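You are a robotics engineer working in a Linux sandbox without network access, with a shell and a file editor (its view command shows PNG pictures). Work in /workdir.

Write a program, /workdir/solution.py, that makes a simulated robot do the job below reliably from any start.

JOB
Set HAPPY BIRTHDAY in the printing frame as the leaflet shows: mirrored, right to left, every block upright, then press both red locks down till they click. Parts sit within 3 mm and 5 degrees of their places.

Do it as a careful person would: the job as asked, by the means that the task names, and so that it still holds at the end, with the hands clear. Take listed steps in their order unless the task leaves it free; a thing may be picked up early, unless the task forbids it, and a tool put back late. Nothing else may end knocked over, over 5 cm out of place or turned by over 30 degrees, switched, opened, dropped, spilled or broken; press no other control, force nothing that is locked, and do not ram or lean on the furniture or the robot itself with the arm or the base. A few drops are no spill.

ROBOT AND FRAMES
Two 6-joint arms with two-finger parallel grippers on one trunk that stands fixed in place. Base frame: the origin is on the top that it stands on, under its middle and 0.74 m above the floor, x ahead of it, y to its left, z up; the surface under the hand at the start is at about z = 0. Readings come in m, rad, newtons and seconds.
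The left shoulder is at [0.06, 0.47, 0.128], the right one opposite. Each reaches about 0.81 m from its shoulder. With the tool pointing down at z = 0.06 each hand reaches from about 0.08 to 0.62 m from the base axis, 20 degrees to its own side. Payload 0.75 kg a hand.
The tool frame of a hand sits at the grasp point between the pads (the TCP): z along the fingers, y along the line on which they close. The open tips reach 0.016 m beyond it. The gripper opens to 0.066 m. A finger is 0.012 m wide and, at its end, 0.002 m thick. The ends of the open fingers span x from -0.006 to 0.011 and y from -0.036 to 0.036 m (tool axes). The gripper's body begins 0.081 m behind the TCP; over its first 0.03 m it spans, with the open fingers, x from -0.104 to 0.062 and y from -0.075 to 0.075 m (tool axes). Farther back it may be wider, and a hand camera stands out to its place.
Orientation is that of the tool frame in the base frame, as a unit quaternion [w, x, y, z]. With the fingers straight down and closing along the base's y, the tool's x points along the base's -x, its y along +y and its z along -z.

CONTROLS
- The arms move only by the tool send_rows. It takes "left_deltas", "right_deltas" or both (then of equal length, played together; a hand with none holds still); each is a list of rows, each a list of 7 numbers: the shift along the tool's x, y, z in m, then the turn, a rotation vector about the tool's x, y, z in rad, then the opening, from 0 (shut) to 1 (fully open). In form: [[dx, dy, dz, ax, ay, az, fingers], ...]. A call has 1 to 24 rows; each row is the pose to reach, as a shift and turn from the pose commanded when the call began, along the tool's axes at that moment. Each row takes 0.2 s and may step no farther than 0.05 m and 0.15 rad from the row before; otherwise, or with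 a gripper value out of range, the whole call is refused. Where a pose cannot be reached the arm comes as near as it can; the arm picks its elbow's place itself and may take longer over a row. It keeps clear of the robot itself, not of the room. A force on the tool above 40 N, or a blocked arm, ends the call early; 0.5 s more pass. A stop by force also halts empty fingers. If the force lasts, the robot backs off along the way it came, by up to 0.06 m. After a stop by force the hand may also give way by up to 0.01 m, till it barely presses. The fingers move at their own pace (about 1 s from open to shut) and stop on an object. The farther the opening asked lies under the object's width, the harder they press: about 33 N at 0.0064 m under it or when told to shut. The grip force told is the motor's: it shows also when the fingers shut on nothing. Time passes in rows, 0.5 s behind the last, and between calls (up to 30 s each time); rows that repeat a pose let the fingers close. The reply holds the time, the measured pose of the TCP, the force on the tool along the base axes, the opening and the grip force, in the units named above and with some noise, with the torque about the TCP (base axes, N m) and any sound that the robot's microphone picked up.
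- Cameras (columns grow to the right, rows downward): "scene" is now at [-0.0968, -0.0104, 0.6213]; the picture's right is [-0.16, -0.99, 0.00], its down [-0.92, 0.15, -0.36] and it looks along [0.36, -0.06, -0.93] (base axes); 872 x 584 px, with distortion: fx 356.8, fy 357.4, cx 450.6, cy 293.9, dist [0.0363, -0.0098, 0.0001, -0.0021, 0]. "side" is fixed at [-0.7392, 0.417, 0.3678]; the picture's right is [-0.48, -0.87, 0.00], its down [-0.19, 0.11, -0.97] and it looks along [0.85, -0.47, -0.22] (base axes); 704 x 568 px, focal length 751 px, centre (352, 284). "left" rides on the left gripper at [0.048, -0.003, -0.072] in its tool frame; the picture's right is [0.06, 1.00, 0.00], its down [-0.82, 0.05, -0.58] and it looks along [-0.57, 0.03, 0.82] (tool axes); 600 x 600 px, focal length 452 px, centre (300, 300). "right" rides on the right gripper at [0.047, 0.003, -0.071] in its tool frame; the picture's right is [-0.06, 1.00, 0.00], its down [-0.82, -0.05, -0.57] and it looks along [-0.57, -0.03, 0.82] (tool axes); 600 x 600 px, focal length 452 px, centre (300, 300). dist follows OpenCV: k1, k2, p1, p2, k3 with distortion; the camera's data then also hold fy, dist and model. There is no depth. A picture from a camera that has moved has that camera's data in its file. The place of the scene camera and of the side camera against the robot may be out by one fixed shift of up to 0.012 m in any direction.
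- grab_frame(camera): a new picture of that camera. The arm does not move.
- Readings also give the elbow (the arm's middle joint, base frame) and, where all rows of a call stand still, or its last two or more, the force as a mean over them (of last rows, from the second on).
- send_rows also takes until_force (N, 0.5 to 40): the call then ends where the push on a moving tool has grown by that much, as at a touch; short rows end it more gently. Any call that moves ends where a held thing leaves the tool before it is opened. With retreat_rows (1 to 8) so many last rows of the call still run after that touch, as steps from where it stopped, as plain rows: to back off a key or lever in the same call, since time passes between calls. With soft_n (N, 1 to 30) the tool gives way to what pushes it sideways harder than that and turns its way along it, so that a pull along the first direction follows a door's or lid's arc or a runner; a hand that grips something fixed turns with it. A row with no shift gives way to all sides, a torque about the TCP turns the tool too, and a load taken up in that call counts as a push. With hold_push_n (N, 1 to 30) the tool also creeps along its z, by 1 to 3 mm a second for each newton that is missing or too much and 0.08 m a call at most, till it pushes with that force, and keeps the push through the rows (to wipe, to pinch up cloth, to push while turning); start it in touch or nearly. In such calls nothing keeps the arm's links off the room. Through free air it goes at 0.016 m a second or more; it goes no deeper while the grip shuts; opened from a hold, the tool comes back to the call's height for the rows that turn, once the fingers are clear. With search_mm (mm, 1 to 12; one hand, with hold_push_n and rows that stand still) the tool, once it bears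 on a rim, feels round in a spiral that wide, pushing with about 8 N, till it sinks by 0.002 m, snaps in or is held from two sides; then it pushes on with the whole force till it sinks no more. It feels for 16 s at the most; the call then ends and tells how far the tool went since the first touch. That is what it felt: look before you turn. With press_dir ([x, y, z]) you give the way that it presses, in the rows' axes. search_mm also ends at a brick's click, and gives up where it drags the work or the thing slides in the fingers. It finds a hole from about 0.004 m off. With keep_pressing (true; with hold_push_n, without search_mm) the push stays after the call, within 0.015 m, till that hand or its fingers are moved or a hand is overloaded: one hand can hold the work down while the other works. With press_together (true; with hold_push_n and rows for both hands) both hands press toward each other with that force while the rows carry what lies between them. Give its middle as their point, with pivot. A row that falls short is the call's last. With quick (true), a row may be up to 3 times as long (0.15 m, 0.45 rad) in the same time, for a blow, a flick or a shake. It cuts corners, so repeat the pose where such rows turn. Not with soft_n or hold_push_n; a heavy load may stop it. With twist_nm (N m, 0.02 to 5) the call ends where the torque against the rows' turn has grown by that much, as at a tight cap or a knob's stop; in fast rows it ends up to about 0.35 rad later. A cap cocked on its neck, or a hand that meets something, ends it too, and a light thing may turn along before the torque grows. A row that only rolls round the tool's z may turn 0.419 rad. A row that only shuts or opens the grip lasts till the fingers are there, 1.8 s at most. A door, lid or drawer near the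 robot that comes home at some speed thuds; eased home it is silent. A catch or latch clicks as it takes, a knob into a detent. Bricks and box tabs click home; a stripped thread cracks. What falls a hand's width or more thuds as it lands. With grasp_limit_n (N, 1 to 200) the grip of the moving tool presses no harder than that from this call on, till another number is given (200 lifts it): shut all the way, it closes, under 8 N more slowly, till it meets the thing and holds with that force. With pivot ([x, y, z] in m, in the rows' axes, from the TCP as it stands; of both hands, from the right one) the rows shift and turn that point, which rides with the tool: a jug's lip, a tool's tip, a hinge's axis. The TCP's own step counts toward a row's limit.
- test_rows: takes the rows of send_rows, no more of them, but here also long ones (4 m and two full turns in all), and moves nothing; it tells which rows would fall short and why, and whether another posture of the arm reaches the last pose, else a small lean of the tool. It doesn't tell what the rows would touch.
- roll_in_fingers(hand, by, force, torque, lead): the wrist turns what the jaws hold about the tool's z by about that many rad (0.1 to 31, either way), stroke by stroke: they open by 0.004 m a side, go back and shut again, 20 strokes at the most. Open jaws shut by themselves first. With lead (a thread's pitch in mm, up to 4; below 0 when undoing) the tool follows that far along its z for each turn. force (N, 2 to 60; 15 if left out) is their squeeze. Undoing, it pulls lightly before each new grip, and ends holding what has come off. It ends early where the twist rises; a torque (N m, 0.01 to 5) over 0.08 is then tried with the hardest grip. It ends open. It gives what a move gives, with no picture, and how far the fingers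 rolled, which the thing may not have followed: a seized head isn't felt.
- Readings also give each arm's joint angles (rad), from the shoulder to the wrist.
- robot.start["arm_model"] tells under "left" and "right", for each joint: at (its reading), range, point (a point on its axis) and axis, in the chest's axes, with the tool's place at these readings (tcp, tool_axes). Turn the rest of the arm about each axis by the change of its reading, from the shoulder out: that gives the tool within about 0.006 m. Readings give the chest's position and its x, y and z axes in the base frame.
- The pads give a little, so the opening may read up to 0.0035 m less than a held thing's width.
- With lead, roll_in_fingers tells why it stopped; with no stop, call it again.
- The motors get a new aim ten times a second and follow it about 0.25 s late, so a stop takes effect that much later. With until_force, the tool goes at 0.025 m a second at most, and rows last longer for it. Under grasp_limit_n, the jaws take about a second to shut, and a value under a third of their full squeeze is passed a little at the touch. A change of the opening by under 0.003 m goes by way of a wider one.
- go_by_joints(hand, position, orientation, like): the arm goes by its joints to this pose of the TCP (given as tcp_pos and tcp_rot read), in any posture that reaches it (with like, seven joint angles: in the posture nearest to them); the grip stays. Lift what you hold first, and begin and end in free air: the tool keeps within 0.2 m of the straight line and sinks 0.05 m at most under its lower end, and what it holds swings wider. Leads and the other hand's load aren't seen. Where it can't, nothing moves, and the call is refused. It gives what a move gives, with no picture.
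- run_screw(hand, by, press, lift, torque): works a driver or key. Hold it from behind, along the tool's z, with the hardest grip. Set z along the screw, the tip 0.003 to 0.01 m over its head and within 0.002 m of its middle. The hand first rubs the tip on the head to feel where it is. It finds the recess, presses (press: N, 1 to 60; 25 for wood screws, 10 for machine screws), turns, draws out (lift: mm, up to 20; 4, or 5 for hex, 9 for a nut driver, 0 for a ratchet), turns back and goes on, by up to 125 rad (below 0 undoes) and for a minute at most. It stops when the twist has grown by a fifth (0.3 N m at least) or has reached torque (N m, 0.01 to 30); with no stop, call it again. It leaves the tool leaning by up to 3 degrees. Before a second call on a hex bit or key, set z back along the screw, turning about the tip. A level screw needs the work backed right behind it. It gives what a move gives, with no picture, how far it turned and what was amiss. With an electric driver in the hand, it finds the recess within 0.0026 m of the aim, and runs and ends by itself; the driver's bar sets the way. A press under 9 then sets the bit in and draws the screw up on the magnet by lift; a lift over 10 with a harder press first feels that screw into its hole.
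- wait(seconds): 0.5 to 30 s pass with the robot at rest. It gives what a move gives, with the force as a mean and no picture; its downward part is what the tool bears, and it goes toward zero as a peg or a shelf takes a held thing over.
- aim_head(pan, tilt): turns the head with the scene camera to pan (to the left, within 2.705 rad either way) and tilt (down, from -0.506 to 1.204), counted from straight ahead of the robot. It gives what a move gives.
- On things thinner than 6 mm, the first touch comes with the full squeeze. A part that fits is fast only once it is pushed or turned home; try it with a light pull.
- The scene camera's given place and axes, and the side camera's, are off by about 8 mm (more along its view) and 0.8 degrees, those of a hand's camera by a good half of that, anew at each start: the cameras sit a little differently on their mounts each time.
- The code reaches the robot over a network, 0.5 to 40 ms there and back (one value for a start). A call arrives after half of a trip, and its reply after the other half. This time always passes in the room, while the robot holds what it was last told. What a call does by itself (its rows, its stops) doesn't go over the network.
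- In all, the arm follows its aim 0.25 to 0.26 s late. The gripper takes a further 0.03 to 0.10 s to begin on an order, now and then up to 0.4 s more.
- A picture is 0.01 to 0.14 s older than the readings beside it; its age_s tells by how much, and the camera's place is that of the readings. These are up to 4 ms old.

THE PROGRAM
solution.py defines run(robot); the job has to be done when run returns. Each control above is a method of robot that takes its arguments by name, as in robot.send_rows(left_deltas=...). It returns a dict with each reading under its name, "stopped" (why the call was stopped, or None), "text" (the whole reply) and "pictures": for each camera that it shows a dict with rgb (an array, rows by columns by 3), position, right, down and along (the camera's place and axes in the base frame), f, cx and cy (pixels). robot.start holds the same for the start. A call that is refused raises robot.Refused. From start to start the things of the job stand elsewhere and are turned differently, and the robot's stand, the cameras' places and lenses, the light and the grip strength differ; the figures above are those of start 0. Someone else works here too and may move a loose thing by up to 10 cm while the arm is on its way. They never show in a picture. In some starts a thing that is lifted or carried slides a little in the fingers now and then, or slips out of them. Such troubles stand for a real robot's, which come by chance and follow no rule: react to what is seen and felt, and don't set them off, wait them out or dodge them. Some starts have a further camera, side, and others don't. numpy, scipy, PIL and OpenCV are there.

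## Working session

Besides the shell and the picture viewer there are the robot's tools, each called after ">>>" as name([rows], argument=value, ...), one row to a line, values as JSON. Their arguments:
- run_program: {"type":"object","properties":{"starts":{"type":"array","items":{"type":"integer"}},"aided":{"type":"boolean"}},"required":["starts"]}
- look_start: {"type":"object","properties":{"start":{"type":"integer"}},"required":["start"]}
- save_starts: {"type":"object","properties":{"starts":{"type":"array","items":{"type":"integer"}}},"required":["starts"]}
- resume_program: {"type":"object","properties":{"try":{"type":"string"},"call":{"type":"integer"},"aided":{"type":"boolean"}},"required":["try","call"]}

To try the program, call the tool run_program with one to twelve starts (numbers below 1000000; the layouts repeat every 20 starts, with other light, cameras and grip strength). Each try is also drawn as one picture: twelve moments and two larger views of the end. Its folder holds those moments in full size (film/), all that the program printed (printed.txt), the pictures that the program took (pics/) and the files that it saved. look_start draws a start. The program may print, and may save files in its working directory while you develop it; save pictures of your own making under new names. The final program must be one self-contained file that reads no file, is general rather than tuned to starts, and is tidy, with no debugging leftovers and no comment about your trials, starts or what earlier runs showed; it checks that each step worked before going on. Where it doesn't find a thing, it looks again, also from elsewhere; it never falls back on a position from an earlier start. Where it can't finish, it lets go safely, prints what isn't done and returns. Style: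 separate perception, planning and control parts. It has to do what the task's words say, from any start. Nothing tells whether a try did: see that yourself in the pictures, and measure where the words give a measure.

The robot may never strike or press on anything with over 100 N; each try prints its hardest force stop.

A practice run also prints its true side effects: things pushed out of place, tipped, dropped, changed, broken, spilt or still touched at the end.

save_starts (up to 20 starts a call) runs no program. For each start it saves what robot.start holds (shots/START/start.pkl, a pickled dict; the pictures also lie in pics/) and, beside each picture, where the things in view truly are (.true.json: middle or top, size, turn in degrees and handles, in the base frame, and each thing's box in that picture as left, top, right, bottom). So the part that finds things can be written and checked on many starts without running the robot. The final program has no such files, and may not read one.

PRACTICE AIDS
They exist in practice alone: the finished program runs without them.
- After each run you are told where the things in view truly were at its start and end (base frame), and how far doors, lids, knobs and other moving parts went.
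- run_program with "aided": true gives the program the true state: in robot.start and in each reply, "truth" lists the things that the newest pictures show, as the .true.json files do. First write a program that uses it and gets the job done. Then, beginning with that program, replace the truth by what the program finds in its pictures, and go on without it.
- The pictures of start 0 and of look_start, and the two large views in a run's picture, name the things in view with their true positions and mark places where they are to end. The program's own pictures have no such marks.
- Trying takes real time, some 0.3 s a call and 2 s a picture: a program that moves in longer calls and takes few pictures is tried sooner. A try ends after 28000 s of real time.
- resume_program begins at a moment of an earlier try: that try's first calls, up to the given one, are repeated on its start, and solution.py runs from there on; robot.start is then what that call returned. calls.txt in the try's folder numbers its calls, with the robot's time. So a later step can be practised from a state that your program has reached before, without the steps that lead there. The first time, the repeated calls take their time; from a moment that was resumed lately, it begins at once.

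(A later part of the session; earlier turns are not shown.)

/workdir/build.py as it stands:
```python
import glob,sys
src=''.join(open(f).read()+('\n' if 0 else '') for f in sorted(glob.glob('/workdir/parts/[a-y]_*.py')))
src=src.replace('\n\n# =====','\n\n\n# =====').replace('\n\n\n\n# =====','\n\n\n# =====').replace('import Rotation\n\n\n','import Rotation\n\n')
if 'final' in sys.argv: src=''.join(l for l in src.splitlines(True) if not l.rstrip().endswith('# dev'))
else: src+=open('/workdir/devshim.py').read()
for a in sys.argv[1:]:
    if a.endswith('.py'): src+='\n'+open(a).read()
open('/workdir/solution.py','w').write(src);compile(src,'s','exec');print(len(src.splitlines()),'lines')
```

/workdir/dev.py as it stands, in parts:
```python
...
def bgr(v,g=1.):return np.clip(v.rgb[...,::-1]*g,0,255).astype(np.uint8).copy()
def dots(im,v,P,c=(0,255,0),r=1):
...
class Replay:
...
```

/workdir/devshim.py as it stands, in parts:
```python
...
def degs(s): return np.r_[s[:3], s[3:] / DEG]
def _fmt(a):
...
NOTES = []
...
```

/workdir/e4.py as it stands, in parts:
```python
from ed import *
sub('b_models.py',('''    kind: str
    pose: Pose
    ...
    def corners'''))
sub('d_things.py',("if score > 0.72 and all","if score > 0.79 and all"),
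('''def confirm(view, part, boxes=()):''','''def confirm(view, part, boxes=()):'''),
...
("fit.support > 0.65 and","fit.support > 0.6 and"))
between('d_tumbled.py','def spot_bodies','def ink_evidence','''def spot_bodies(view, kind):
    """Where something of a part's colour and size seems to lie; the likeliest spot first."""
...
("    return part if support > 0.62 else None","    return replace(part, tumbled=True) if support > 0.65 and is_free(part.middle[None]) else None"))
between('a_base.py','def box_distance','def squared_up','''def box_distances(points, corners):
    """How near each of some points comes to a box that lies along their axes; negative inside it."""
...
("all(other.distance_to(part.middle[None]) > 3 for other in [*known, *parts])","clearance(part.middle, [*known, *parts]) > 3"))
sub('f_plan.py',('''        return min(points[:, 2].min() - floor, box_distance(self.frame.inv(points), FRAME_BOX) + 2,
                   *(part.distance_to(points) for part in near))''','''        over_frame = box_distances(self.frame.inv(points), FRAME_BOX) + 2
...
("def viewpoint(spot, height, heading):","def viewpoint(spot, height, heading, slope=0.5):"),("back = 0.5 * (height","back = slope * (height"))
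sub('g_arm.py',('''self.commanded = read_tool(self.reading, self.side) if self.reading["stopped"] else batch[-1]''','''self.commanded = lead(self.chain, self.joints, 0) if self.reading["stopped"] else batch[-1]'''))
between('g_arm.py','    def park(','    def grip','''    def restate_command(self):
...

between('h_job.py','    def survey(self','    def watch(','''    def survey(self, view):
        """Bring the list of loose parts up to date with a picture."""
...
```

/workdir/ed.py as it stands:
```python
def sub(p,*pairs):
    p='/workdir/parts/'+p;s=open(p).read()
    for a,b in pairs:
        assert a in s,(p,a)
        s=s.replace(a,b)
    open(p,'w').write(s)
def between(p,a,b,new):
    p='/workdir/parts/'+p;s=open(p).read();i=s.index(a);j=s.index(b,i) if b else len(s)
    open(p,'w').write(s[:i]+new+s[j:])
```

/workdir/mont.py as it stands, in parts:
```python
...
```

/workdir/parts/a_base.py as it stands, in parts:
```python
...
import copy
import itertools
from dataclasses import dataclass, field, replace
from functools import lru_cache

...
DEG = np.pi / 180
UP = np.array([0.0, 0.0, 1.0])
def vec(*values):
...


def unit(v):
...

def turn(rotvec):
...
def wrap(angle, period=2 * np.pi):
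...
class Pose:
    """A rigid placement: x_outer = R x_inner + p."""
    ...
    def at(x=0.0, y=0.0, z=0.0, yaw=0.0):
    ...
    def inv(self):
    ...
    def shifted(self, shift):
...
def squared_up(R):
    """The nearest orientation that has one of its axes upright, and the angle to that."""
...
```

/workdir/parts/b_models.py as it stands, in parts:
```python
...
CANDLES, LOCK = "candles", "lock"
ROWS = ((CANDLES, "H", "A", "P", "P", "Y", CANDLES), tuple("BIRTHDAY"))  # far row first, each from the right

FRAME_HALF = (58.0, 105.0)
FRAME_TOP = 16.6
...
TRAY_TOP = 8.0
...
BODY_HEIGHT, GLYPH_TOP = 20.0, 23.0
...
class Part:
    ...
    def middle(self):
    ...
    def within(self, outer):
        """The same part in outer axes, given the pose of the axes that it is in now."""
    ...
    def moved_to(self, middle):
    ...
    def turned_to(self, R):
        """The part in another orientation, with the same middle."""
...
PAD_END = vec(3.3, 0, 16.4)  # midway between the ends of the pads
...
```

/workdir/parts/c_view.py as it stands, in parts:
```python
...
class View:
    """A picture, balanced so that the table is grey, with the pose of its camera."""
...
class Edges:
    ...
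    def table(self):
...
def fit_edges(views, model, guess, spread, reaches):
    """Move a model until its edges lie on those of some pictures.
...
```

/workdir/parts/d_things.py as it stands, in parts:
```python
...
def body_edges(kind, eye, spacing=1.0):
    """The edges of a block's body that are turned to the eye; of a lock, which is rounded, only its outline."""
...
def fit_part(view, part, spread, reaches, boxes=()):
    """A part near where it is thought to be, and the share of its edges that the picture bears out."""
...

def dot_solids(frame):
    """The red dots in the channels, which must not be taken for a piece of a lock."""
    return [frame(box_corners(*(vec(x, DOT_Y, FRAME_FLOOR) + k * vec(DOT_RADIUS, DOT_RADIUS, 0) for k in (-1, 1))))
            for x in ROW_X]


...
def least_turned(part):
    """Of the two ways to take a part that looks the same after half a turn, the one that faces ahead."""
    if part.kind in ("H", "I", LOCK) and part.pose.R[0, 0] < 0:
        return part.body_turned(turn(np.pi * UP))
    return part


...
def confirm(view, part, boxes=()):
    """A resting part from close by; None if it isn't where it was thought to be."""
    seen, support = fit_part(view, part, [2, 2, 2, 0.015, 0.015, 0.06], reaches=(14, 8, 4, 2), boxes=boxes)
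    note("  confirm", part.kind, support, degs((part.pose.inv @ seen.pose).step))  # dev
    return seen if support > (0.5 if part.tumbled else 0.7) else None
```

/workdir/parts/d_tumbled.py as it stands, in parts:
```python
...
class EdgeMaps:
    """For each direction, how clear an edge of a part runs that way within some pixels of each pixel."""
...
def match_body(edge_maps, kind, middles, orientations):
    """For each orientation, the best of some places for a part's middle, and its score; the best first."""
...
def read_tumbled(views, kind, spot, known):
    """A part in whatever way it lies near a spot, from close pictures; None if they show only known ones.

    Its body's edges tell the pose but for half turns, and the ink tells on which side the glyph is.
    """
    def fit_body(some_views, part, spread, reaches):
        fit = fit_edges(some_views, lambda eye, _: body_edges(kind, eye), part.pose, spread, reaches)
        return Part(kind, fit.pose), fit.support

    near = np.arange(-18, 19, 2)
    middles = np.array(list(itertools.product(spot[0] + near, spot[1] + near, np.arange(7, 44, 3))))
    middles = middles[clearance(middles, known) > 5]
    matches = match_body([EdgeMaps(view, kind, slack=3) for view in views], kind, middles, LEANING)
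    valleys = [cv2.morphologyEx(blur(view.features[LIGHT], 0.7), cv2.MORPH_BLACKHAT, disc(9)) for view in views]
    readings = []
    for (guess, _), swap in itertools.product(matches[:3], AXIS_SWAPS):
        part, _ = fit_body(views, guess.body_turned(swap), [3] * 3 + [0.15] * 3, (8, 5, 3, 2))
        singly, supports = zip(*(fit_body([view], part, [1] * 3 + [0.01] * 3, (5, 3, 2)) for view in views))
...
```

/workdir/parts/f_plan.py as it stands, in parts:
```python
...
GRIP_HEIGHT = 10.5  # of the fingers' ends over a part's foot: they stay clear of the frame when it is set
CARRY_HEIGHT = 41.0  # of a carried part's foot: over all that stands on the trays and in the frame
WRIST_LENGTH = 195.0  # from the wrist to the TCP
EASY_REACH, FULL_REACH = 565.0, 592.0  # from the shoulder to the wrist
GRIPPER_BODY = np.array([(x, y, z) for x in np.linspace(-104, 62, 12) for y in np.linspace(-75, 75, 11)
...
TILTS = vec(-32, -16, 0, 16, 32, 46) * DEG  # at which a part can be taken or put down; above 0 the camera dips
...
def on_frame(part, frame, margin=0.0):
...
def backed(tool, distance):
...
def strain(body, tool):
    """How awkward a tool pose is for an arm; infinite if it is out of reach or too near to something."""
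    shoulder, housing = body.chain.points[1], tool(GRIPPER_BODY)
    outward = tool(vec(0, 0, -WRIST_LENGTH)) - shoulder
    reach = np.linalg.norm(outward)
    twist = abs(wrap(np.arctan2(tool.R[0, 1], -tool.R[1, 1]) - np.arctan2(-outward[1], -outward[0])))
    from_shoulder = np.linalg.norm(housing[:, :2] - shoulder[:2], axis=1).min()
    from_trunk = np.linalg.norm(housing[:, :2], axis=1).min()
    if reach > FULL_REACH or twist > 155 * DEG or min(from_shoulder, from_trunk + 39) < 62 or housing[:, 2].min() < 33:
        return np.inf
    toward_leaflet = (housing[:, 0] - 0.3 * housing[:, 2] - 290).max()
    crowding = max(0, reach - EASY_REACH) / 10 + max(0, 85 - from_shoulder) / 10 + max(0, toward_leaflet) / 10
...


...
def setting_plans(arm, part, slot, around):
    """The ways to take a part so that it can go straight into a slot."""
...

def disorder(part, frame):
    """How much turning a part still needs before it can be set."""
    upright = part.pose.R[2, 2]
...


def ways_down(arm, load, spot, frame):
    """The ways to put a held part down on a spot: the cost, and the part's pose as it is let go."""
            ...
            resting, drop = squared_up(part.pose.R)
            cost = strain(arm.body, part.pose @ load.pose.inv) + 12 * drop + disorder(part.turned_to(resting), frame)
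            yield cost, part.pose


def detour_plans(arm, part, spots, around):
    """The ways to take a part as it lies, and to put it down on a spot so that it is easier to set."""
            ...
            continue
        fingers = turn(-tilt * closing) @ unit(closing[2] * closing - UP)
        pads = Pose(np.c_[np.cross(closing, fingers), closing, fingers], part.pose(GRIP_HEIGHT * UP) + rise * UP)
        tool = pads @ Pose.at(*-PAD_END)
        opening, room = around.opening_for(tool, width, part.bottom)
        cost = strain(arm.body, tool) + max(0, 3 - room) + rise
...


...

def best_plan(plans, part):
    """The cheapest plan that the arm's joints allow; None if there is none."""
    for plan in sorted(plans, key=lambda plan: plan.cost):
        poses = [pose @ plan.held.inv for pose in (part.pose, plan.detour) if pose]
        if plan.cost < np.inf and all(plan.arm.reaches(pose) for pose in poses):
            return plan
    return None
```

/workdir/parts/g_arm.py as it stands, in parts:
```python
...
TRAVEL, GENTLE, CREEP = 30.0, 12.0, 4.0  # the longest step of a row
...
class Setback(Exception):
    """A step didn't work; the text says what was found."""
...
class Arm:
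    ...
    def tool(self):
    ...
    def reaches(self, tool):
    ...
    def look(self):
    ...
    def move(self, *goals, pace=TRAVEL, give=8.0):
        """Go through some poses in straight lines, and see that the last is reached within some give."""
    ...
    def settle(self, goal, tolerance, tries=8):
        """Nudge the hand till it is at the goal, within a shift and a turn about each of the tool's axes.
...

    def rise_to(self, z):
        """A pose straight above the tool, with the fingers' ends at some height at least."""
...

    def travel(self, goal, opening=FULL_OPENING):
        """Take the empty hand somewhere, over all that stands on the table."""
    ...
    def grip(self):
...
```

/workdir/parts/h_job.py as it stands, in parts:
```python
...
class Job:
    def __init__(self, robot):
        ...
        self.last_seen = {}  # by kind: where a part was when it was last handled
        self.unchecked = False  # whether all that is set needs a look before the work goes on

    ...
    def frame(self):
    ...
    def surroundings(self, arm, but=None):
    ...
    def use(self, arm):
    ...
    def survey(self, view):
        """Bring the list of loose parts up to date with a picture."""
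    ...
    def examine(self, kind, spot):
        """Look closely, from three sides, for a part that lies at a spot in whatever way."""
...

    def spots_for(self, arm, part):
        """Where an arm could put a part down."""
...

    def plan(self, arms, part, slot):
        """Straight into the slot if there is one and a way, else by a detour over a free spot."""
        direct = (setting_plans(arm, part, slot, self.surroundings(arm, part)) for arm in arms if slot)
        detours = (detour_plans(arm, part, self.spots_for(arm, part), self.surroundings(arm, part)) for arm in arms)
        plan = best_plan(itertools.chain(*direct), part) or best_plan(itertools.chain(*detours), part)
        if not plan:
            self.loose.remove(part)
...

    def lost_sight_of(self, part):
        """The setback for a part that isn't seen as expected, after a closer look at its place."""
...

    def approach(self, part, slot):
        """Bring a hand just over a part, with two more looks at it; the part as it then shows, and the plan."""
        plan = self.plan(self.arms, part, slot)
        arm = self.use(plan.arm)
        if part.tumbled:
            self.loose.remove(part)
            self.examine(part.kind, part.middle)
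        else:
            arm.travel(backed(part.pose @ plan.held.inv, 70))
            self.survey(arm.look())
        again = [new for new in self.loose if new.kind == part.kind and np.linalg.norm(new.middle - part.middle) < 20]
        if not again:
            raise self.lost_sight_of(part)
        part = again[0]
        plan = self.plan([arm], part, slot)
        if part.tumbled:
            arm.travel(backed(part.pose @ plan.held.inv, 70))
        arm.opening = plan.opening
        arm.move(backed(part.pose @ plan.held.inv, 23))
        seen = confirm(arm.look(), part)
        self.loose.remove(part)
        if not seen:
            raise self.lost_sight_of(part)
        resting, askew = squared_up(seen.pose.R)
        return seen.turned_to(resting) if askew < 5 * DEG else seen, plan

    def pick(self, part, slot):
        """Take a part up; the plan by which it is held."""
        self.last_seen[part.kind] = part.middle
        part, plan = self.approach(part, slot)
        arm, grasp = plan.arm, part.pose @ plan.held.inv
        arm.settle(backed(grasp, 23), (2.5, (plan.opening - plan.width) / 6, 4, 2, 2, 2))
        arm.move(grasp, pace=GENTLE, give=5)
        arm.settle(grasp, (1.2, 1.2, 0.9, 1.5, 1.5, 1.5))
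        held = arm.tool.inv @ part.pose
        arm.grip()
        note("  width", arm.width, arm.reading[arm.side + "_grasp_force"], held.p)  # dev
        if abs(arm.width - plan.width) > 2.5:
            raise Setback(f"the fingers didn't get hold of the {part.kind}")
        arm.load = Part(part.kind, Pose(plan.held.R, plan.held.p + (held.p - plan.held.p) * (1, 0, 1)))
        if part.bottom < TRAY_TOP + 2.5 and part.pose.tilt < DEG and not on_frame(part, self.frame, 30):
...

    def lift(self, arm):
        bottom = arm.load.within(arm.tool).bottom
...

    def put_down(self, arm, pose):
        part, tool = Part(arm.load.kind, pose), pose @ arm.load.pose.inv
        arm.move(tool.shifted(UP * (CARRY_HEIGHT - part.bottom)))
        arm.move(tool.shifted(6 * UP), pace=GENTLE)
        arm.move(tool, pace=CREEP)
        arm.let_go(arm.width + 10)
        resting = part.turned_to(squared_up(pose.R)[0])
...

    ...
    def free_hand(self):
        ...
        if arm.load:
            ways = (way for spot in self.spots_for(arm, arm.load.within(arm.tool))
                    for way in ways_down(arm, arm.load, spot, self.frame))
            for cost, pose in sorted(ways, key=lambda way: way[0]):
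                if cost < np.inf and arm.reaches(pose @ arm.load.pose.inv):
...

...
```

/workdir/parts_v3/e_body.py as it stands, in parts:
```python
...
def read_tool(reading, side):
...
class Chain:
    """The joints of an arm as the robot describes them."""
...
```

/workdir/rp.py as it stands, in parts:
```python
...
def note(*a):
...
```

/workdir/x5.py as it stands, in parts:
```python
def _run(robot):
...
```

View /workdir/v/a.png

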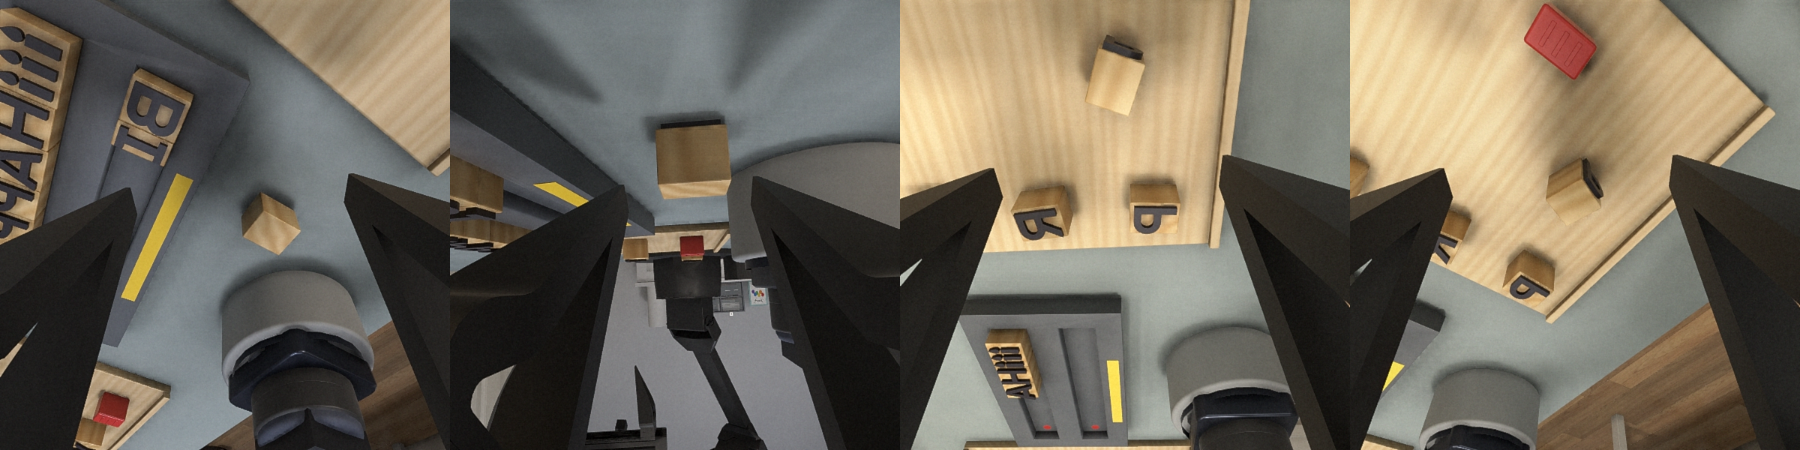

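```bash
cd /workdir && cat > t49.py <<'E'
exec(open('dev.py').read())
ECHO=False
run=sys.argv[1];out=[]
_c=confirm
def confirm(view,part,boxes=()):
    r=_c(view,part,boxes)
    if part.tumbled: out.append(dict(run=run,call=R.k,rgb=view.rgb.astype(np.float16),pose=(view.pose.R,view.pose.p),hidden=view.hidden,f=view.focal,c=view.centre,kind=part.kind,part=(part.pose.R,part.pose.p),note=NOTES[-1]))
    return r
R=Replay(run,int(sys.argv[2]));R.count=0
try:_run(R)
except End:pass
pickle.dump(out,open(f'tc_{run}.pkl','wb'))
for o in out:print(run,o['call'],o['note'])
E
(python3 t49.py 019_start2 9999 > v/o2.txt; python3 t49.py 019_start6 270 > v/o6.txt) & (python3 t49.py 019_start3 9999 > v/o3.txt; python3 t49.py 019_start4 420 > v/o4.txt); wait; grep -h confirm v/o[2346].txt
python3 - <<'E'
exec(open('/workdir/dev.py').read())
d=pickle.load(open('/workdir/runs/019_start6/rec.pkl','rb'));ch=Chain(d['start'],'right')
T=read_tool(d['calls'][265][2],'right');print('reach at refusal',np.linalg.norm(T(vec(0,0,-195))-ch.points[1]),T(vec(0,0,-195)),ch.points)
for run in ('018_start25','018_start26','018_start27','019_start2','019_start3'):
    d=pickle.load(open(f'/workdir/runs/{run}/rec.pkl','rb'))
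    for s in ('left','right'):
        ch=Chain(d['start'],s);rs=[r for n,k,r in d['calls'] if s+'_tcp_pos' in r]
        print(run,s,'min reach %.0f'%min(np.linalg.norm(read_tool(r,s)(vec(0,0,-195))-ch.points[1]) for r in rs),'max elbow',max(r[s+'_joint angles'][3] for r in rs),sum('out of reach' in r['text'] for r in rs))
E
```

```text
019_start2 496 0:   confirm lock 0.93 [-0.1 0.5 0.6 0.5 0.1 -0.2]
019_start2 539 0:   confirm lock 0.89 [-0.2 0.5 0.6 0.3 0.4 0.2]
019_start3 294 0:   confirm T 1.00 [0.3 -0.3 0.3 0.1 -0.2 -0.3]
019_start3 410 0:   confirm A 0.98 [-0.2 -0.4 -1.0 0.4 0.0 -0.1]
019_start4 96 0:   confirm H 1.00 [0.2 0.1 -2.2 -0.5 -0.2 -0.1]
019_start4 123 0:   confirm H 0.97 [0.1 -2.1 0.9 1.0 0.0 0.1]
019_start4 162 0:   confirm H 1.00 [0.2 0.2 -1.4 -0.1 0.1 0.1]
019_start4 384 0:   confirm R 0.12 [1.6 0.4 0.4 -0.0 0.1 0.1]
019_start4 408 0:   confirm R 0.23 [1.4 -0.2 0.3 -0.0 0.1 0.8]
019_start6 101 0:   confirm H 1.00 [-0.6 -1.9 2.9 1.0 0.0 0.1]
019_start6 200 0:   confirm P 0.88 [1.1 1.1 -1.0 -0.7 -0.2 -0.4]
019_start6 234 0:   confirm P 0.83 [0.3 -0.7 -0.0 0.1 -0.6 3.6]
reach at refusal 103.54806047595163 [  18.38 -430.52  214.1 ] [[  60.1 -469.9   79.9]
 [  60.1 -469.9  127.9]
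 [  43.2 -477.8  433.2]
 [ 223.9 -393.7  449.7]
 [ 314.3 -351.7  457.9]
 [ 312.4 -352.5  353.2]]
018_start25 left min reach 208 max elbow 2.63 0
018_start25 right min reach 177 max elbow 2.738 0
018_start26 left min reach 195 max elbow 2.672 0
018_start26 right min reach 191 max elbow 2.69 0
018_start27 left min reach 168 max elbow 2.77 0
018_start27 right min reach 193 max elbow 2.681 0
019_start2 left min reach 197 max elbow 2.667 0
019_start2 right min reach 177 max elbow 2.737 0
019_start3 left min reach 204 max elbow 2.642 0
019_start3 right min reach 192 max elbow 2.686 0
```

```bash
cd /workdir && cat > t50.py <<'E'
exec(open('dev.py').read())
ECHO=False
C=sum([pickle.load(open(f,'rb')) for f in sorted(glob.glob('tc_*.pkl'))],[])
def mk(o):
    v=View(dict(rgb=o['rgb'].astype(np.float32),f=o['f'][0],cx=o['c'][0]+.5,cy=o['c'][1]+.5),Pose(*o['pose']));v.hidden=o['hidden'];return v,Part(o['kind'],Pose(*o['part']),True)
def wide(view,part):
    near=np.arange(-8,8.1,.5)
    middles=part.middle+np.array(list(itertools.product(near,near,[0])))@view.pose.R.T
    guess,s=match_body([EdgeMaps(view,part.kind,slack=5)],part.kind,middles,[part.pose.R])[0]
    return fit_part(view,guess,[3,3,3,.03,.03,.06],(14,8,4,2))
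def multi(view,part):
    return max((fit_part(view,part.moved_to(part.middle+view.pose.R@vec(x,y,0)),[3,3,3,.03,.03,.06],(14,8,4,2)) for x,y in itertools.product((0,-3.5,3.5),(0,-3.5,3.5,-7,7))),key=lambda m:m[1])
if __name__=='__main__':
  ims=[]
  for o in C:
    v,p=mk(o);im=bgr(v)
    eye=p.pose.inv(v.pose.p)
    dots(im,v,p.pose(body_edges(p.kind,eye).table[:,:3]),(0,0,255),2)
    out=[]
    for fn in (wide,multi):
        q,s=fn(v,p);out.append('%.2f %s'%(s,_fmt(degs((p.pose.inv@q.pose).step))))
    dots(im,v,q.pose(body_edges(p.kind,eye).table[:,:3]),(0,255,0),2)
    print(o['run'],o['call'],p.kind,'elev %.2f'%unit(eye-GLYPH_TOP*UP)[2],*out)
    ims.append(cv2.resize(im[:400,100:500],(300,300)))
  cv2.imwrite('v/a.png',np.vstack([np.hstack(ims[k:k+6]) for k in (0,6)]))
E
python3 t50.py
```

```text
019_start2 496 lock elev 0.96 0.90 [-0.4 0.5 0.5 0.7 1.2 -0.4] 0.92 [-0.1 0.5 0.4 0.7 0.2 -0.2]
019_start2 539 lock elev 0.96 0.89 [-0.3 0.5 0.5 0.4 1.0 -0.0] 0.90 [-0.3 0.5 0.6 0.4 0.8 0.0]
019_start3 294 T elev 0.86 1.00 [0.4 -0.3 0.3 0.2 -0.4 -0.4] 1.00 [0.4 -0.3 0.3 0.1 -0.4 -0.4]
019_start3 410 A elev 0.93 0.98 [-0.3 -0.1 -0.9 1.3 0.2 -0.1] 0.98 [-0.3 -0.2 -0.9 1.1 0.2 -0.1]
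019_start4 96 H elev 0.89 1.00 [0.3 -0.1 -2.1 -0.9 -0.7 -0.3] 1.00 [0.3 -0.1 -2.1 -0.9 -0.7 -0.3]
019_start4 123 H elev 0.66 1.00 [0.1 0.7 -1.1 2.6 0.1 0.2] 1.00 [0.1 0.7 -1.1 2.6 0.1 0.2]
019_start4 162 H elev 0.88 0.46 [-0.0 -4.2 -4.6 0.1 0.0 0.3] 1.00 [0.1 0.3 -1.6 0.0 0.2 0.2]
019_start4 384 R elev 0.93 0.21 [-3.4 2.5 -1.7 -0.1 -0.1 -1.0] 0.27 [1.7 2.7 -1.4 0.2 -0.1 -1.9]
019_start4 408 R elev 0.93 0.19 [-2.2 -0.3 0.2 0.2 0.2 0.8] 0.25 [1.4 -3.0 0.6 -0.1 0.4 0.6]
019_start6 101 H elev 0.88 1.00 [-0.7 -1.6 2.9 1.7 0.1 0.1] 1.00 [-0.6 -1.6 2.9 1.7 0.1 0.1]
019_start6 200 P elev -0.45 0.88 [1.1 1.1 -1.0 -0.9 -0.2 -0.5] 0.88 [1.1 1.1 -1.0 -0.9 -0.2 -0.5]
019_start6 234 P elev 0.10 0.86 [1.0 -0.3 0.7 -0.1 1.6 2.8] 0.91 [-0.4 -0.1 -1.3 -0.8 -5.0 -0.7]
```

View /workdir/v/a.png

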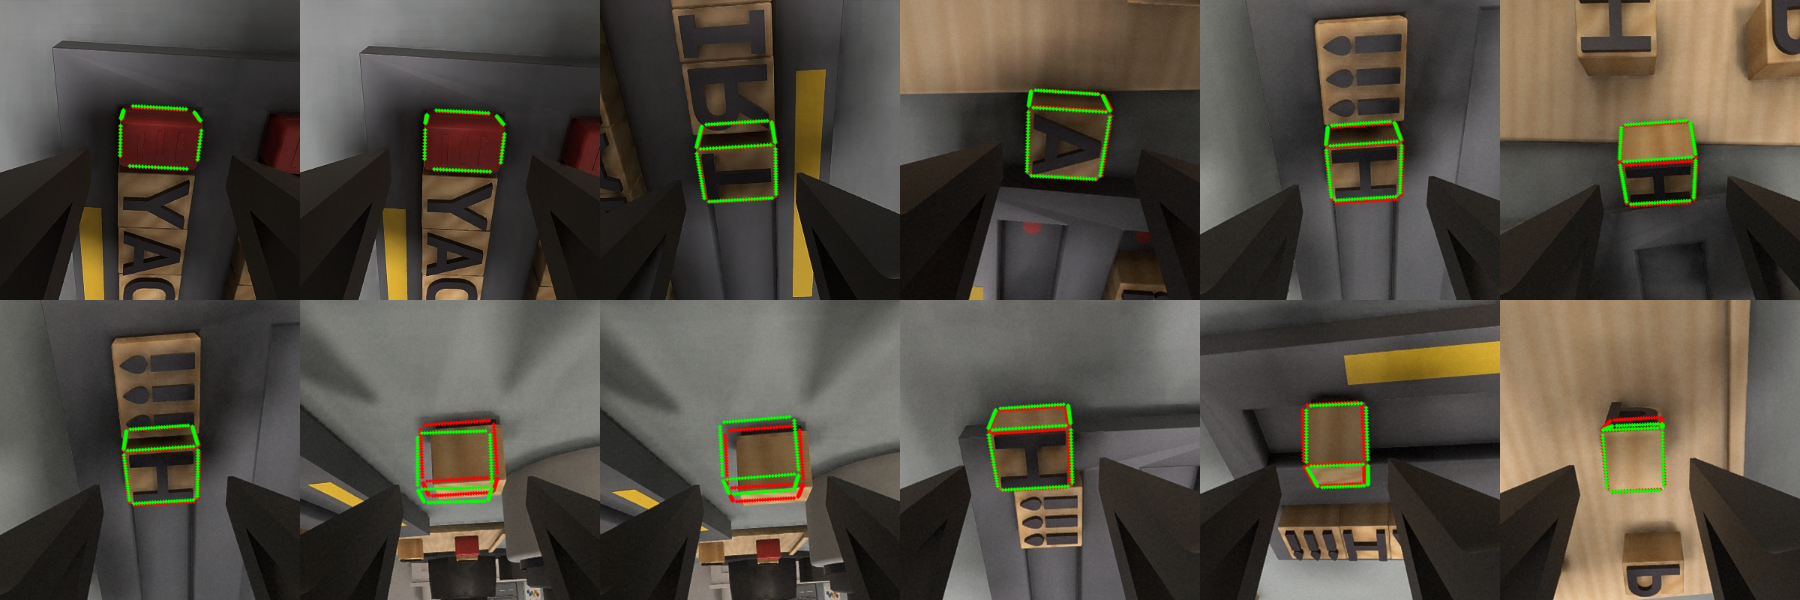

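```bash
cd /workdir && python3 - <<'E'
from ed import *
sub('a_base.py',("import itertools\n","import itertools\nfrom contextlib import contextmanager\n"))
sub('d_things.py',
('''def dot_solids(frame):''','''def fit_body(views, part, spread, reaches):
    """As fit_part, but by the edges of the body alone, and in any number of pictures."""
    fit = fit_edges(views, lambda eye, _: body_edges(part.kind, eye), part.pose, spread, reaches)
    return Part(part.kind, fit.pose), fit.support


def dot_solids(frame):'''),
('''    seen, support = fit_part(view, part, [2, 2, 2, 0.015, 0.015, 0.06], reaches=(14, 8, 4, 2), boxes=boxes)
''','''    spread, reaches = [2, 2, 2, 0.015, 0.015, 0.06], (14, 8, 4, 2)
    seen, support = fit_part(view, part, spread, reaches, boxes)
    if part.tumbled and support < 0.7:  # its place is less sure, and so is the side that its glyph is on
        shifts = [view.pose.R @ vec(x, y, 0) for x, y in itertools.product((0, -3.5, 3.5), repeat=2)]
        fits = [fit_body([view], part.moved_to(part.middle + shift), spread, reaches) for shift in shifts]
        seen, support = max([(seen, support), *fits], key=lambda fit: fit[1])
'''),
("(0.5 if part.tumbled else 0.7)","(0.55 if part.tumbled else 0.7)"))
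between('d_tumbled.py','    def fit_body(some_views','    near = np.arange','')
sub('f_plan.py',
("EASY_REACH, FULL_REACH = 565.0, 592.0  # from the shoulder to the wrist","LEAST_REACH, EASY_REACH, FULL_REACH = 140.0, 565.0, 592.0  # from the shoulder to the wrist"),
('''    if reach > FULL_REACH or twist > 155 * DEG or min(from_shoulder, from_trunk + 39) < 62 or housing[:, 2].min() < 33:
        return np.inf
''','''    folded = min(reach, np.linalg.norm(outward - 70 * tool.R[:, 2])) < LEAST_REACH
    if folded or reach > FULL_REACH or twist > 155 * DEG:
        return np.inf
    if from_shoulder < 62 or from_trunk < 23 or housing[:, 2].min() < 33:
        return np.inf
'''),
('''def best_plan(plans, part):
    """The cheapest plan that the arm's joints allow; None if there is none."""
    for plan in sorted(plans, key=lambda plan: plan.cost):
        poses = [pose @ plan.held.inv for pose in (part.pose, plan.detour) if pose]
        if plan.cost < np.inf and all(plan.arm.reaches(pose) for pose in poses):
            return plan
    return None
''','''def aversion(tool, mishaps):
    """The further cost of a tool pose that is like some at which a step has failed."""
    alike = sum(np.linalg.norm(pose.p - tool.p) < 15 and (pose.R * tool.R).sum() > 2.85 for pose in mishaps)
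    return (0, 1, 6, np.inf)[min(alike, 3)]


def best_plan(plans, part, mishaps):
    """The cheapest plan that the arm's joints allow; None if there is none."""
    def tools(plan):
        return [pose @ plan.held.inv for pose in (part.pose, plan.detour) if pose]

    def cost(plan):
        return plan.cost + sum(aversion(tool, mishaps) for tool in tools(plan))

    ranked = sorted((plan for plan in plans if plan.cost < np.inf), key=cost)
    return next((plan for plan in ranked if cost(plan) < np.inf and all(map(plan.arm.reaches, tools(plan)))), None)
'''))
sub('g_arm.py',('''    def rise_to(self, z):''','''    def sink(self, goal):
        """Go down to a pose by short moves; less far if the hand falls behind, as its load meets something."""
        drop, lags = self.tool.p[2] - goal.p[2], []
        for height in np.linspace(drop, 0, int(abs(drop) / 4) + 2)[1:]:
            self.move(goal.shifted(height * UP), pace=CREEP, give=14)
            lags.append(self.tool.p[2] - goal.p[2] - height)
            if lags[-1] > min(lags) + 3:
                break
        note("  sunk", height, np.array(lags))  # dev

    def rise_to(self, z):'''))
sub('h_job.py',
('''        self.unchecked = False  # whether''','''        self.mishaps = []  # the tool poses at which taking a part or putting it down has failed
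        self.unchecked = False  # whether'''),
('''    def spots_for(self, arm, part):''','''    @contextmanager
    def attempt(self, tool):
        """Note a tool pose as a mishap unless what is done at it works."""
        self.mishaps.append(tool)
        yield
        self.mishaps.pop()

    def spots_for(self, arm, part):'''),
('''        direct = (setting_plans(arm, part, slot, self.surroundings(arm, part)) for arm in arms if slot)
        detours = (detour_plans(arm, part, self.spots_for(arm, part), self.surroundings(arm, part)) for arm in arms)
        plan = best_plan(itertools.chain(*direct), part) or best_plan(itertools.chain(*detours), part)
''','''        around = {arm: self.surroundings(arm, part) for arm in arms}
        direct = (plan for arm in arms if slot for plan in setting_plans(arm, part, slot, around[arm]))
        detours = (plan for arm in arms for plan in detour_plans(arm, part, self.spots_for(arm, part), around[arm]))
        plan = best_plan(direct, part, self.mishaps) or best_plan(detours, part, self.mishaps)
'''))
between('h_job.py','    def approach(self','    def lift(self','''    def approach(self, part, slot):
        """Take a hand near a part for a fresh look; the part as it then shows, and the plan for it."""
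        plan = self.plan(self.arms, part, slot)
        arm, grasp = self.use(plan.arm), part.pose @ plan.held.inv
        if part.tumbled:
            self.loose.remove(part)
            self.examine(part.kind, part.middle)
        else:
            with self.attempt(grasp):
                arm.travel(backed(grasp, 70))
            self.survey(arm.look())
        again = [new for new in self.loose if new.kind == part.kind and np.linalg.norm(new.middle - part.middle) < 20]
        if not again:
            raise self.lost_sight_of(part)
        return again[0], self.plan([arm], again[0], slot)

    def take(self, part, plan):
        """Measure a part from just over it and shut the fingers on it; the part as it lay."""
        arm, grasp = plan.arm, part.pose @ plan.held.inv
        if part.tumbled or plan.detour:
            arm.travel(backed(grasp, 70))
        arm.opening = plan.opening
        arm.move(backed(grasp, 23))
        seen = confirm(arm.look(), part)
        self.loose.remove(part)
        if not seen:
            raise self.lost_sight_of(part)
        resting, askew = squared_up(seen.pose.R)
        part = seen.turned_to(resting) if askew < 5 * DEG else seen
        grasp = part.pose @ plan.held.inv
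        arm.settle(backed(grasp, 23), (2.5, (plan.opening - plan.width) / 6, 4, 2, 2, 2))
        arm.move(grasp, pace=GENTLE, give=5)
        arm.settle(grasp, (1.2, 1.2, 0.9, 1.5, 1.5, 1.5))
        held = arm.tool.inv @ part.pose
        arm.grip()
        note("  width", arm.width, arm.reading[arm.side + "_grasp_force"], held.p)  # dev
        if abs(arm.width - plan.width) > 2.5:
            raise Setback(f"the fingers didn't get hold of the {part.kind}")
        arm.load = Part(part.kind, Pose(plan.held.R, plan.held.p + (held.p - plan.held.p) * (1, 0, 1)))
        return part

    def pick(self, part, slot):
        """Take a part up; the plan by which it is held."""
        self.last_seen[part.kind] = part.middle
        part, plan = self.approach(part, slot)
        with self.attempt(part.pose @ plan.held.inv):
            part = self.take(part, plan)
        if part.bottom < TRAY_TOP + 2.5 and part.pose.tilt < DEG and not on_frame(part, self.frame, 30):
            self.vacated.append(np.r_[part.middle[:2], part.bottom])
        self.lift(plan.arm)
        return plan

''')
sub('h_job.py',('''        arm.move(tool.shifted(UP * (CARRY_HEIGHT - part.bottom)))
        arm.move(tool.shifted(6 * UP), pace=GENTLE)
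        arm.move(tool, pace=CREEP)
''','''        with self.attempt(tool):
            arm.move(tool.shifted(UP * (CARRY_HEIGHT - part.bottom)))
            arm.sink(tool)
'''),
('''            ways = (way for spot in self.spots_for(arm, arm.load.within(arm.tool))
                    for way in ways_down(arm, arm.load, spot, self.frame))
''','''            ways = [(cost + aversion(pose @ arm.load.pose.inv, self.mishaps), pose)
                    for spot in self.spots_for(arm, arm.load.within(arm.tool))
                    for cost, pose in ways_down(arm, arm.load, spot, self.frame)]
'''))
E
cat > t51.py <<'E'
exec(open('t50.py').read().split("if __name__")[0])
ECHO=True
for o in C:
    v,p=mk(o);confirm(v,p)
E
python3 t51.py; sed -i 's/best_plan(\([^)]*\))/best_plan(\1)/' t30.py; grep -n "best_plan\|job.plan\|Job" t30.py
```

```text
0:   confirm lock 0.93 [-0.1 0.5 0.6 0.5 0.1 -0.2]
0:   confirm lock 0.89 [-0.2 0.5 0.6 0.3 0.4 0.2]
0:   confirm T 1.00 [0.3 -0.3 0.3 0.1 -0.2 -0.3]
0:   confirm A 0.98 [-0.2 -0.4 -1.0 0.4 0.0 -0.1]
0:   confirm H 1.00 [0.2 0.1 -2.2 -0.5 -0.2 -0.1]
0:   confirm H 0.97 [0.1 -2.1 0.9 1.0 0.0 0.1]
0:   confirm H 1.00 [0.2 0.2 -1.4 -0.1 0.1 0.1]
0:   confirm R 0.97 [-3.1 0.9 -2.0 1.0 0.2 0.5]
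0:   confirm R 0.97 [-3.4 1.1 -2.7 1.2 0.3 0.5]
0:   confirm H 1.00 [-0.6 -1.9 2.9 1.0 0.0 0.1]
0:   confirm P 0.88 [1.1 1.1 -1.0 -0.7 -0.2 -0.4]
0:   confirm P 0.83 [0.3 -0.7 -0.0 0.1 -0.6 3.6]
2:R=Replay('017_start20');R.count=0;job=Job(R)
15:        try:pl=job.plan(job.arms,p,slot if k or n%3!=1 else None)
```

```bash
cd /workdir && timeout 560 python3 t30.py 0 24 2>&1 | cut -c1-200 | tail -30; python3 build.py x6.py
```

```text
I [234. 248.  21.] 89: l c14 drop12 -> tilt0 yaw-75 (0s) | set r
A [155.  60.  28.] 89: r c8 drop12 -> tilt0 yaw0 (0s) | set r
P [272. -86.  12.] 89: r c10 drop12 -> tilt0 yaw-0 (0s) | set r
B [ 149. -289.   20.] 180: r c68 drop12 -> tilt90 yaw105 (0s) | l c8 drop12 -> tilt0 yaw-0 (0s) | set l
A [175.  72.  29.] 89: r c8 drop12 -> tilt0 yaw0 (0s) | set r
P [272. 110.  12.] 180: l c67 drop12 -> tilt90 yaw-165 (0s) | l c61 drop0 -> tilt90 yaw-165 (0s) | l c61 drop0 -> tilt90 yaw-165 (0s) | l c61 drop0 -> tilt90 yaw-165 (0s) | l c61 drop0 -> tilt90 yaw-1
Y [ 269. -196.   19.] 89: r c10 drop12 -> tilt0 yaw15 (0s) | set r
I [121.  22.  29.] 89: l c8 drop12 -> tilt0 yaw180 (0s) | l c1 drop0 -> tilt0 yaw180 (0s) | l c1 drop0 -> tilt0 yaw180 (0s) | l c1 drop0 -> tilt0 yaw180 (0s) | l c1 drop0 -> tilt0 yaw180 (0s) | l c1 d
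H [258.  -5.  13.] 89: r c8 drop12 -> tilt0 yaw0 (0s) | set r
Y [199. 306.  19.] 89: l c11 drop12 -> tilt0 yaw-30 (0s) | set l
P [144. -18.  26.] 89: r c8 drop12 -> tilt0 yaw0 (0s) | set r
P [260.  95.  12.] 89: r c8 drop12 -> tilt0 yaw0 (0s) | set r
H [235. 171.  19.] 89: l c16 drop12 -> tilt0 yaw180 (0s) | r c1 drop0 -> tilt0 yaw-180 (0s) | r c1 drop0 -> tilt0 yaw-180 (0s) | r c1 drop0 -> tilt0 yaw-180 (0s) | r c1 drop0 -> tilt0 yaw-180 (0s) | r
H [141. -19.  27.] 89: r c8 drop12 -> tilt0 yaw0 (0s) | set r
D [258.  12.  11.] 89: l c20 drop12 -> tilt0 yaw60 (0s) | set r
D [139. 175.  21.] 89: l c9 drop12 -> tilt0 yaw-0 (0s) | set l
D [133.  66.  29.] 89: l c14 drop12 -> tilt0 yaw60 (0s) | set r
B [263.  53.  10.] 89: l c10 drop12 -> tilt0 yaw-0 (0s) | set l
candles [ 93. 215.  20.] 179: r c68 drop12 -> tilt90 yaw-105 (0s) | r c61 drop0 -> tilt90 yaw-105 (0s) | r c61 drop0 -> tilt90 yaw-105 (0s) | r c61 drop0 -> tilt90 yaw-105 (0s) | r c61 drop0 -> tilt90
H [205.  19.  29.] 89: l c9 drop12 -> tilt0 yaw-0 (0s) | set l
D [269.  55.  12.] 180: r c68 drop12 -> tilt90 yaw165 (0s) | r c61 drop0 -> tilt90 yaw165 (0s) | r c61 drop0 -> tilt90 yaw165 (0s) | r c61 drop0 -> tilt90 yaw165 (0s) | r c61 drop0 -> tilt90 yaw165 (0
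P [  83. -253.   18.] 89: r c12 drop12 -> tilt0 yaw15 (0s) | set r
R [136. -86.  27.] 89: r c8 drop12 -> tilt0 yaw0 (0s) | set r
A [251.  92.  12.] 89: l c15 drop12 -> tilt0 yaw-0 (0s) | set r
1998 lines
```

```bash
cd /workdir && python3 - <<'E'
from ed import *
between('f_plan.py','def disorder(part, frame):','def ways_down','''def grasp_across(part, closing, tilt, rise=0.0):
    """The tool's pose for a grip on a part as it lies: the fingers shut along a direction and are tilted about it."""
    fingers = turn(-tilt * closing) @ unit(closing[2] * closing - UP)
    pads = Pose(np.c_[np.cross(closing, fingers), closing, fingers], part.pose(GRIP_HEIGHT * UP) + rise * UP)
    return pads @ Pose.at(*-PAD_END)


def disorder(arm, part, frame):
    """How much turning a part still needs before it can be set. On its side, it has to lie handy for that."""
    up = part.pose.R[:, 2]
    if up[2] > 0.7:
        return 4 * abs(wrap(part.pose.yaw - frame.yaw, np.pi if part.kind in SYMMETRIC else 2 * np.pi))
    if up[2] < -0.7:
        return 100
    grasps = [grasp_across(part, np.sign(tilt) * np.cross(UP, up), tilt) for tilt in (TILTS[0], TILTS[-1])]
    return 55 + min(20, *(strain(arm.body, tool) for tool in grasps))


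''')
sub('f_plan.py',("""            cost = strain(arm.body, part.pose @ load.pose.inv) + 12 * drop + disorder(part.turned_to(resting), frame)
            yield cost, part.pose
""","""            cost = strain(arm.body, part.pose @ load.pose.inv) + 12 * drop
            if cost < np.inf:
                yield cost + disorder(arm, part.turned_to(resting), frame), part.pose
"""),
("""        fingers = turn(-tilt * closing) @ unit(closing[2] * closing - UP)
        pads = Pose(np.c_[np.cross(closing, fingers), closing, fingers], part.pose(GRIP_HEIGHT * UP) + rise * UP)
        tool = pads @ Pose.at(*-PAD_END)
""","""        tool = grasp_across(part, closing, tilt, rise)
"""))
sub('b_models.py',('''each from the right
''','''each from the right
SYMMETRIC = ("H", "I", LOCK)  # these look the same after half a turn
'''))
sub('d_things.py',('part.kind in ("H", "I", LOCK)','part.kind in SYMMETRIC'))
E
cat t30.py; python3 - <<'E'
exec(open('/workdir/dev.py').read())
p=Part('P',Pose(turn(vec(0,90,0)*DEG),vec(200,0,10)));up=p.pose.R[:,2]
for t in (TILTS[0],TILTS[-1]):print(grasp_across(p,np.sign(t)*np.cross(UP,up),t).R[:,2]@up)
E
```

```text
exec(open('dev.py').read())
R=Replay('017_start20');R.count=0;job=Job(R)
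for a in job.arms:a.frame=Pose.at(165,13,0,-4*DEG)
def lying(kind,x,y,z,yaw,rv):
    p=Part(kind,Pose(turn(yaw*UP)@turn(vec(*rv)),vec(0,0,0)));return p.within(Pose.at(*(vec(x,y,z)-np.r_[p.middle[:2],p.bottom])))
rng=np.random.RandomState(int(sys.argv[1]));ECHO=False;H=np.pi/2
for n in range(int(sys.argv[2])):
    kind=rng.choice(list('HAPYBIRTD')+[LOCK,CANDLES]);slot=[s for s in job.slots if s.kind==kind][0]
    x,y,z=[(rng.uniform(40,270),rng.choice([-1,1])*rng.uniform(150,330),8),(rng.uniform(120,210),rng.uniform(-90,90),16.6),(rng.uniform(240,290),rng.uniform(-120,120),0)][n%3]
    p=lying(kind,x,y,z,rng.uniform(-3.14,3.14),[(H,0,0),(-H,0,0),(0,H,0),(0,-H,0),(0,2*H,0)][rng.randint(5)])
    job.vacated=[vec(120,-235,8),vec(180,-175,8),vec(60,-235,8)][:1+n%3]+[vec(115,240,8)]*(n%2)
    print(kind,p.middle.round(),int(p.pose.tilt/DEG),end=': ')
    for k in range(6):
        job.loose=[p];t=time.time()
        try:pl=job.plan(job.arms,p,slot if k or n%3!=1 else None)
        except Setback as e:print('NONE',end='');break
        if not pl.detour:print('set',pl.arm.side[0],end='');break
        q=Part(kind,pl.detour);r,drop=squared_up(q.pose.R);p=q.turned_to(r);p=p.within(Pose.at(z=q.bottom-p.bottom))
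        print(f"{pl.arm.side[0]} c{pl.cost:.0f} drop{drop/DEG:.0f} -> tilt{p.pose.tilt/DEG:.0f} yaw{p.pose.yaw/DEG:.0f} ({time.time()-t:.0f}s) |",end=' ')
    print()
0.5299192642332047
0.7193398003386511
```

```bash
cd /workdir && python3 - <<'E'
from ed import *
sub('f_plan.py',("np.sign(tilt) * np.cross(UP, up)","np.sign(tilt) * np.cross(up, UP)"))
E
sed -i 's/p=p.within(Pose.at(z=q.bottom-p.bottom))/p=least_turned(p.within(Pose.at(z=q.bottom-p.bottom)))/' t30.py
(timeout 560 python3 t30.py 0 60 > v/p0.txt &  timeout 560 python3 t30.py 1 60 > v/p1.txt; wait); cat v/p0.txt v/p1.txt | awk -F'|' '{print NF-1, ($NF ~ /set/)}' | sort | uniq -c; grep -hv "set [lr]" v/p0.txt v/p1.txt | cut -c1-200; grep -h "^[^|]*180:" v/p0.txt | head -8
```

```text
     99 1 1
     21 2 1
B [ 149. -289.   20.] 180: r c65 drop12 -> tilt90 yaw105 (0s) | l c8 drop12 -> tilt0 yaw-0 (0s) | set l
P [272. 110.  12.] 180: r c65 drop12 -> tilt90 yaw75 (1s) | r c8 drop12 -> tilt0 yaw0 (0s) | set r
D [269.  55.  12.] 180: r c66 drop12 -> tilt90 yaw165 (1s) | r c12 drop12 -> tilt0 yaw60 (0s) | set r
D [289.  90.  12.] 180: r c65 drop12 -> tilt90 yaw165 (1s) | r c12 drop12 -> tilt0 yaw60 (0s) | set r
Y [201.  34.  28.] 180: r c65 drop12 -> tilt90 yaw75 (1s) | r c8 drop12 -> tilt0 yaw0 (0s) | set r
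P [247.  25.  12.] 180: l c67 drop12 -> tilt90 yaw15 (1s) | l c10 drop12 -> tilt0 yaw-0 (0s) | set l
```

```bash
cd /workdir && python3 build.py x6.py
```

```text
2008 lines
```

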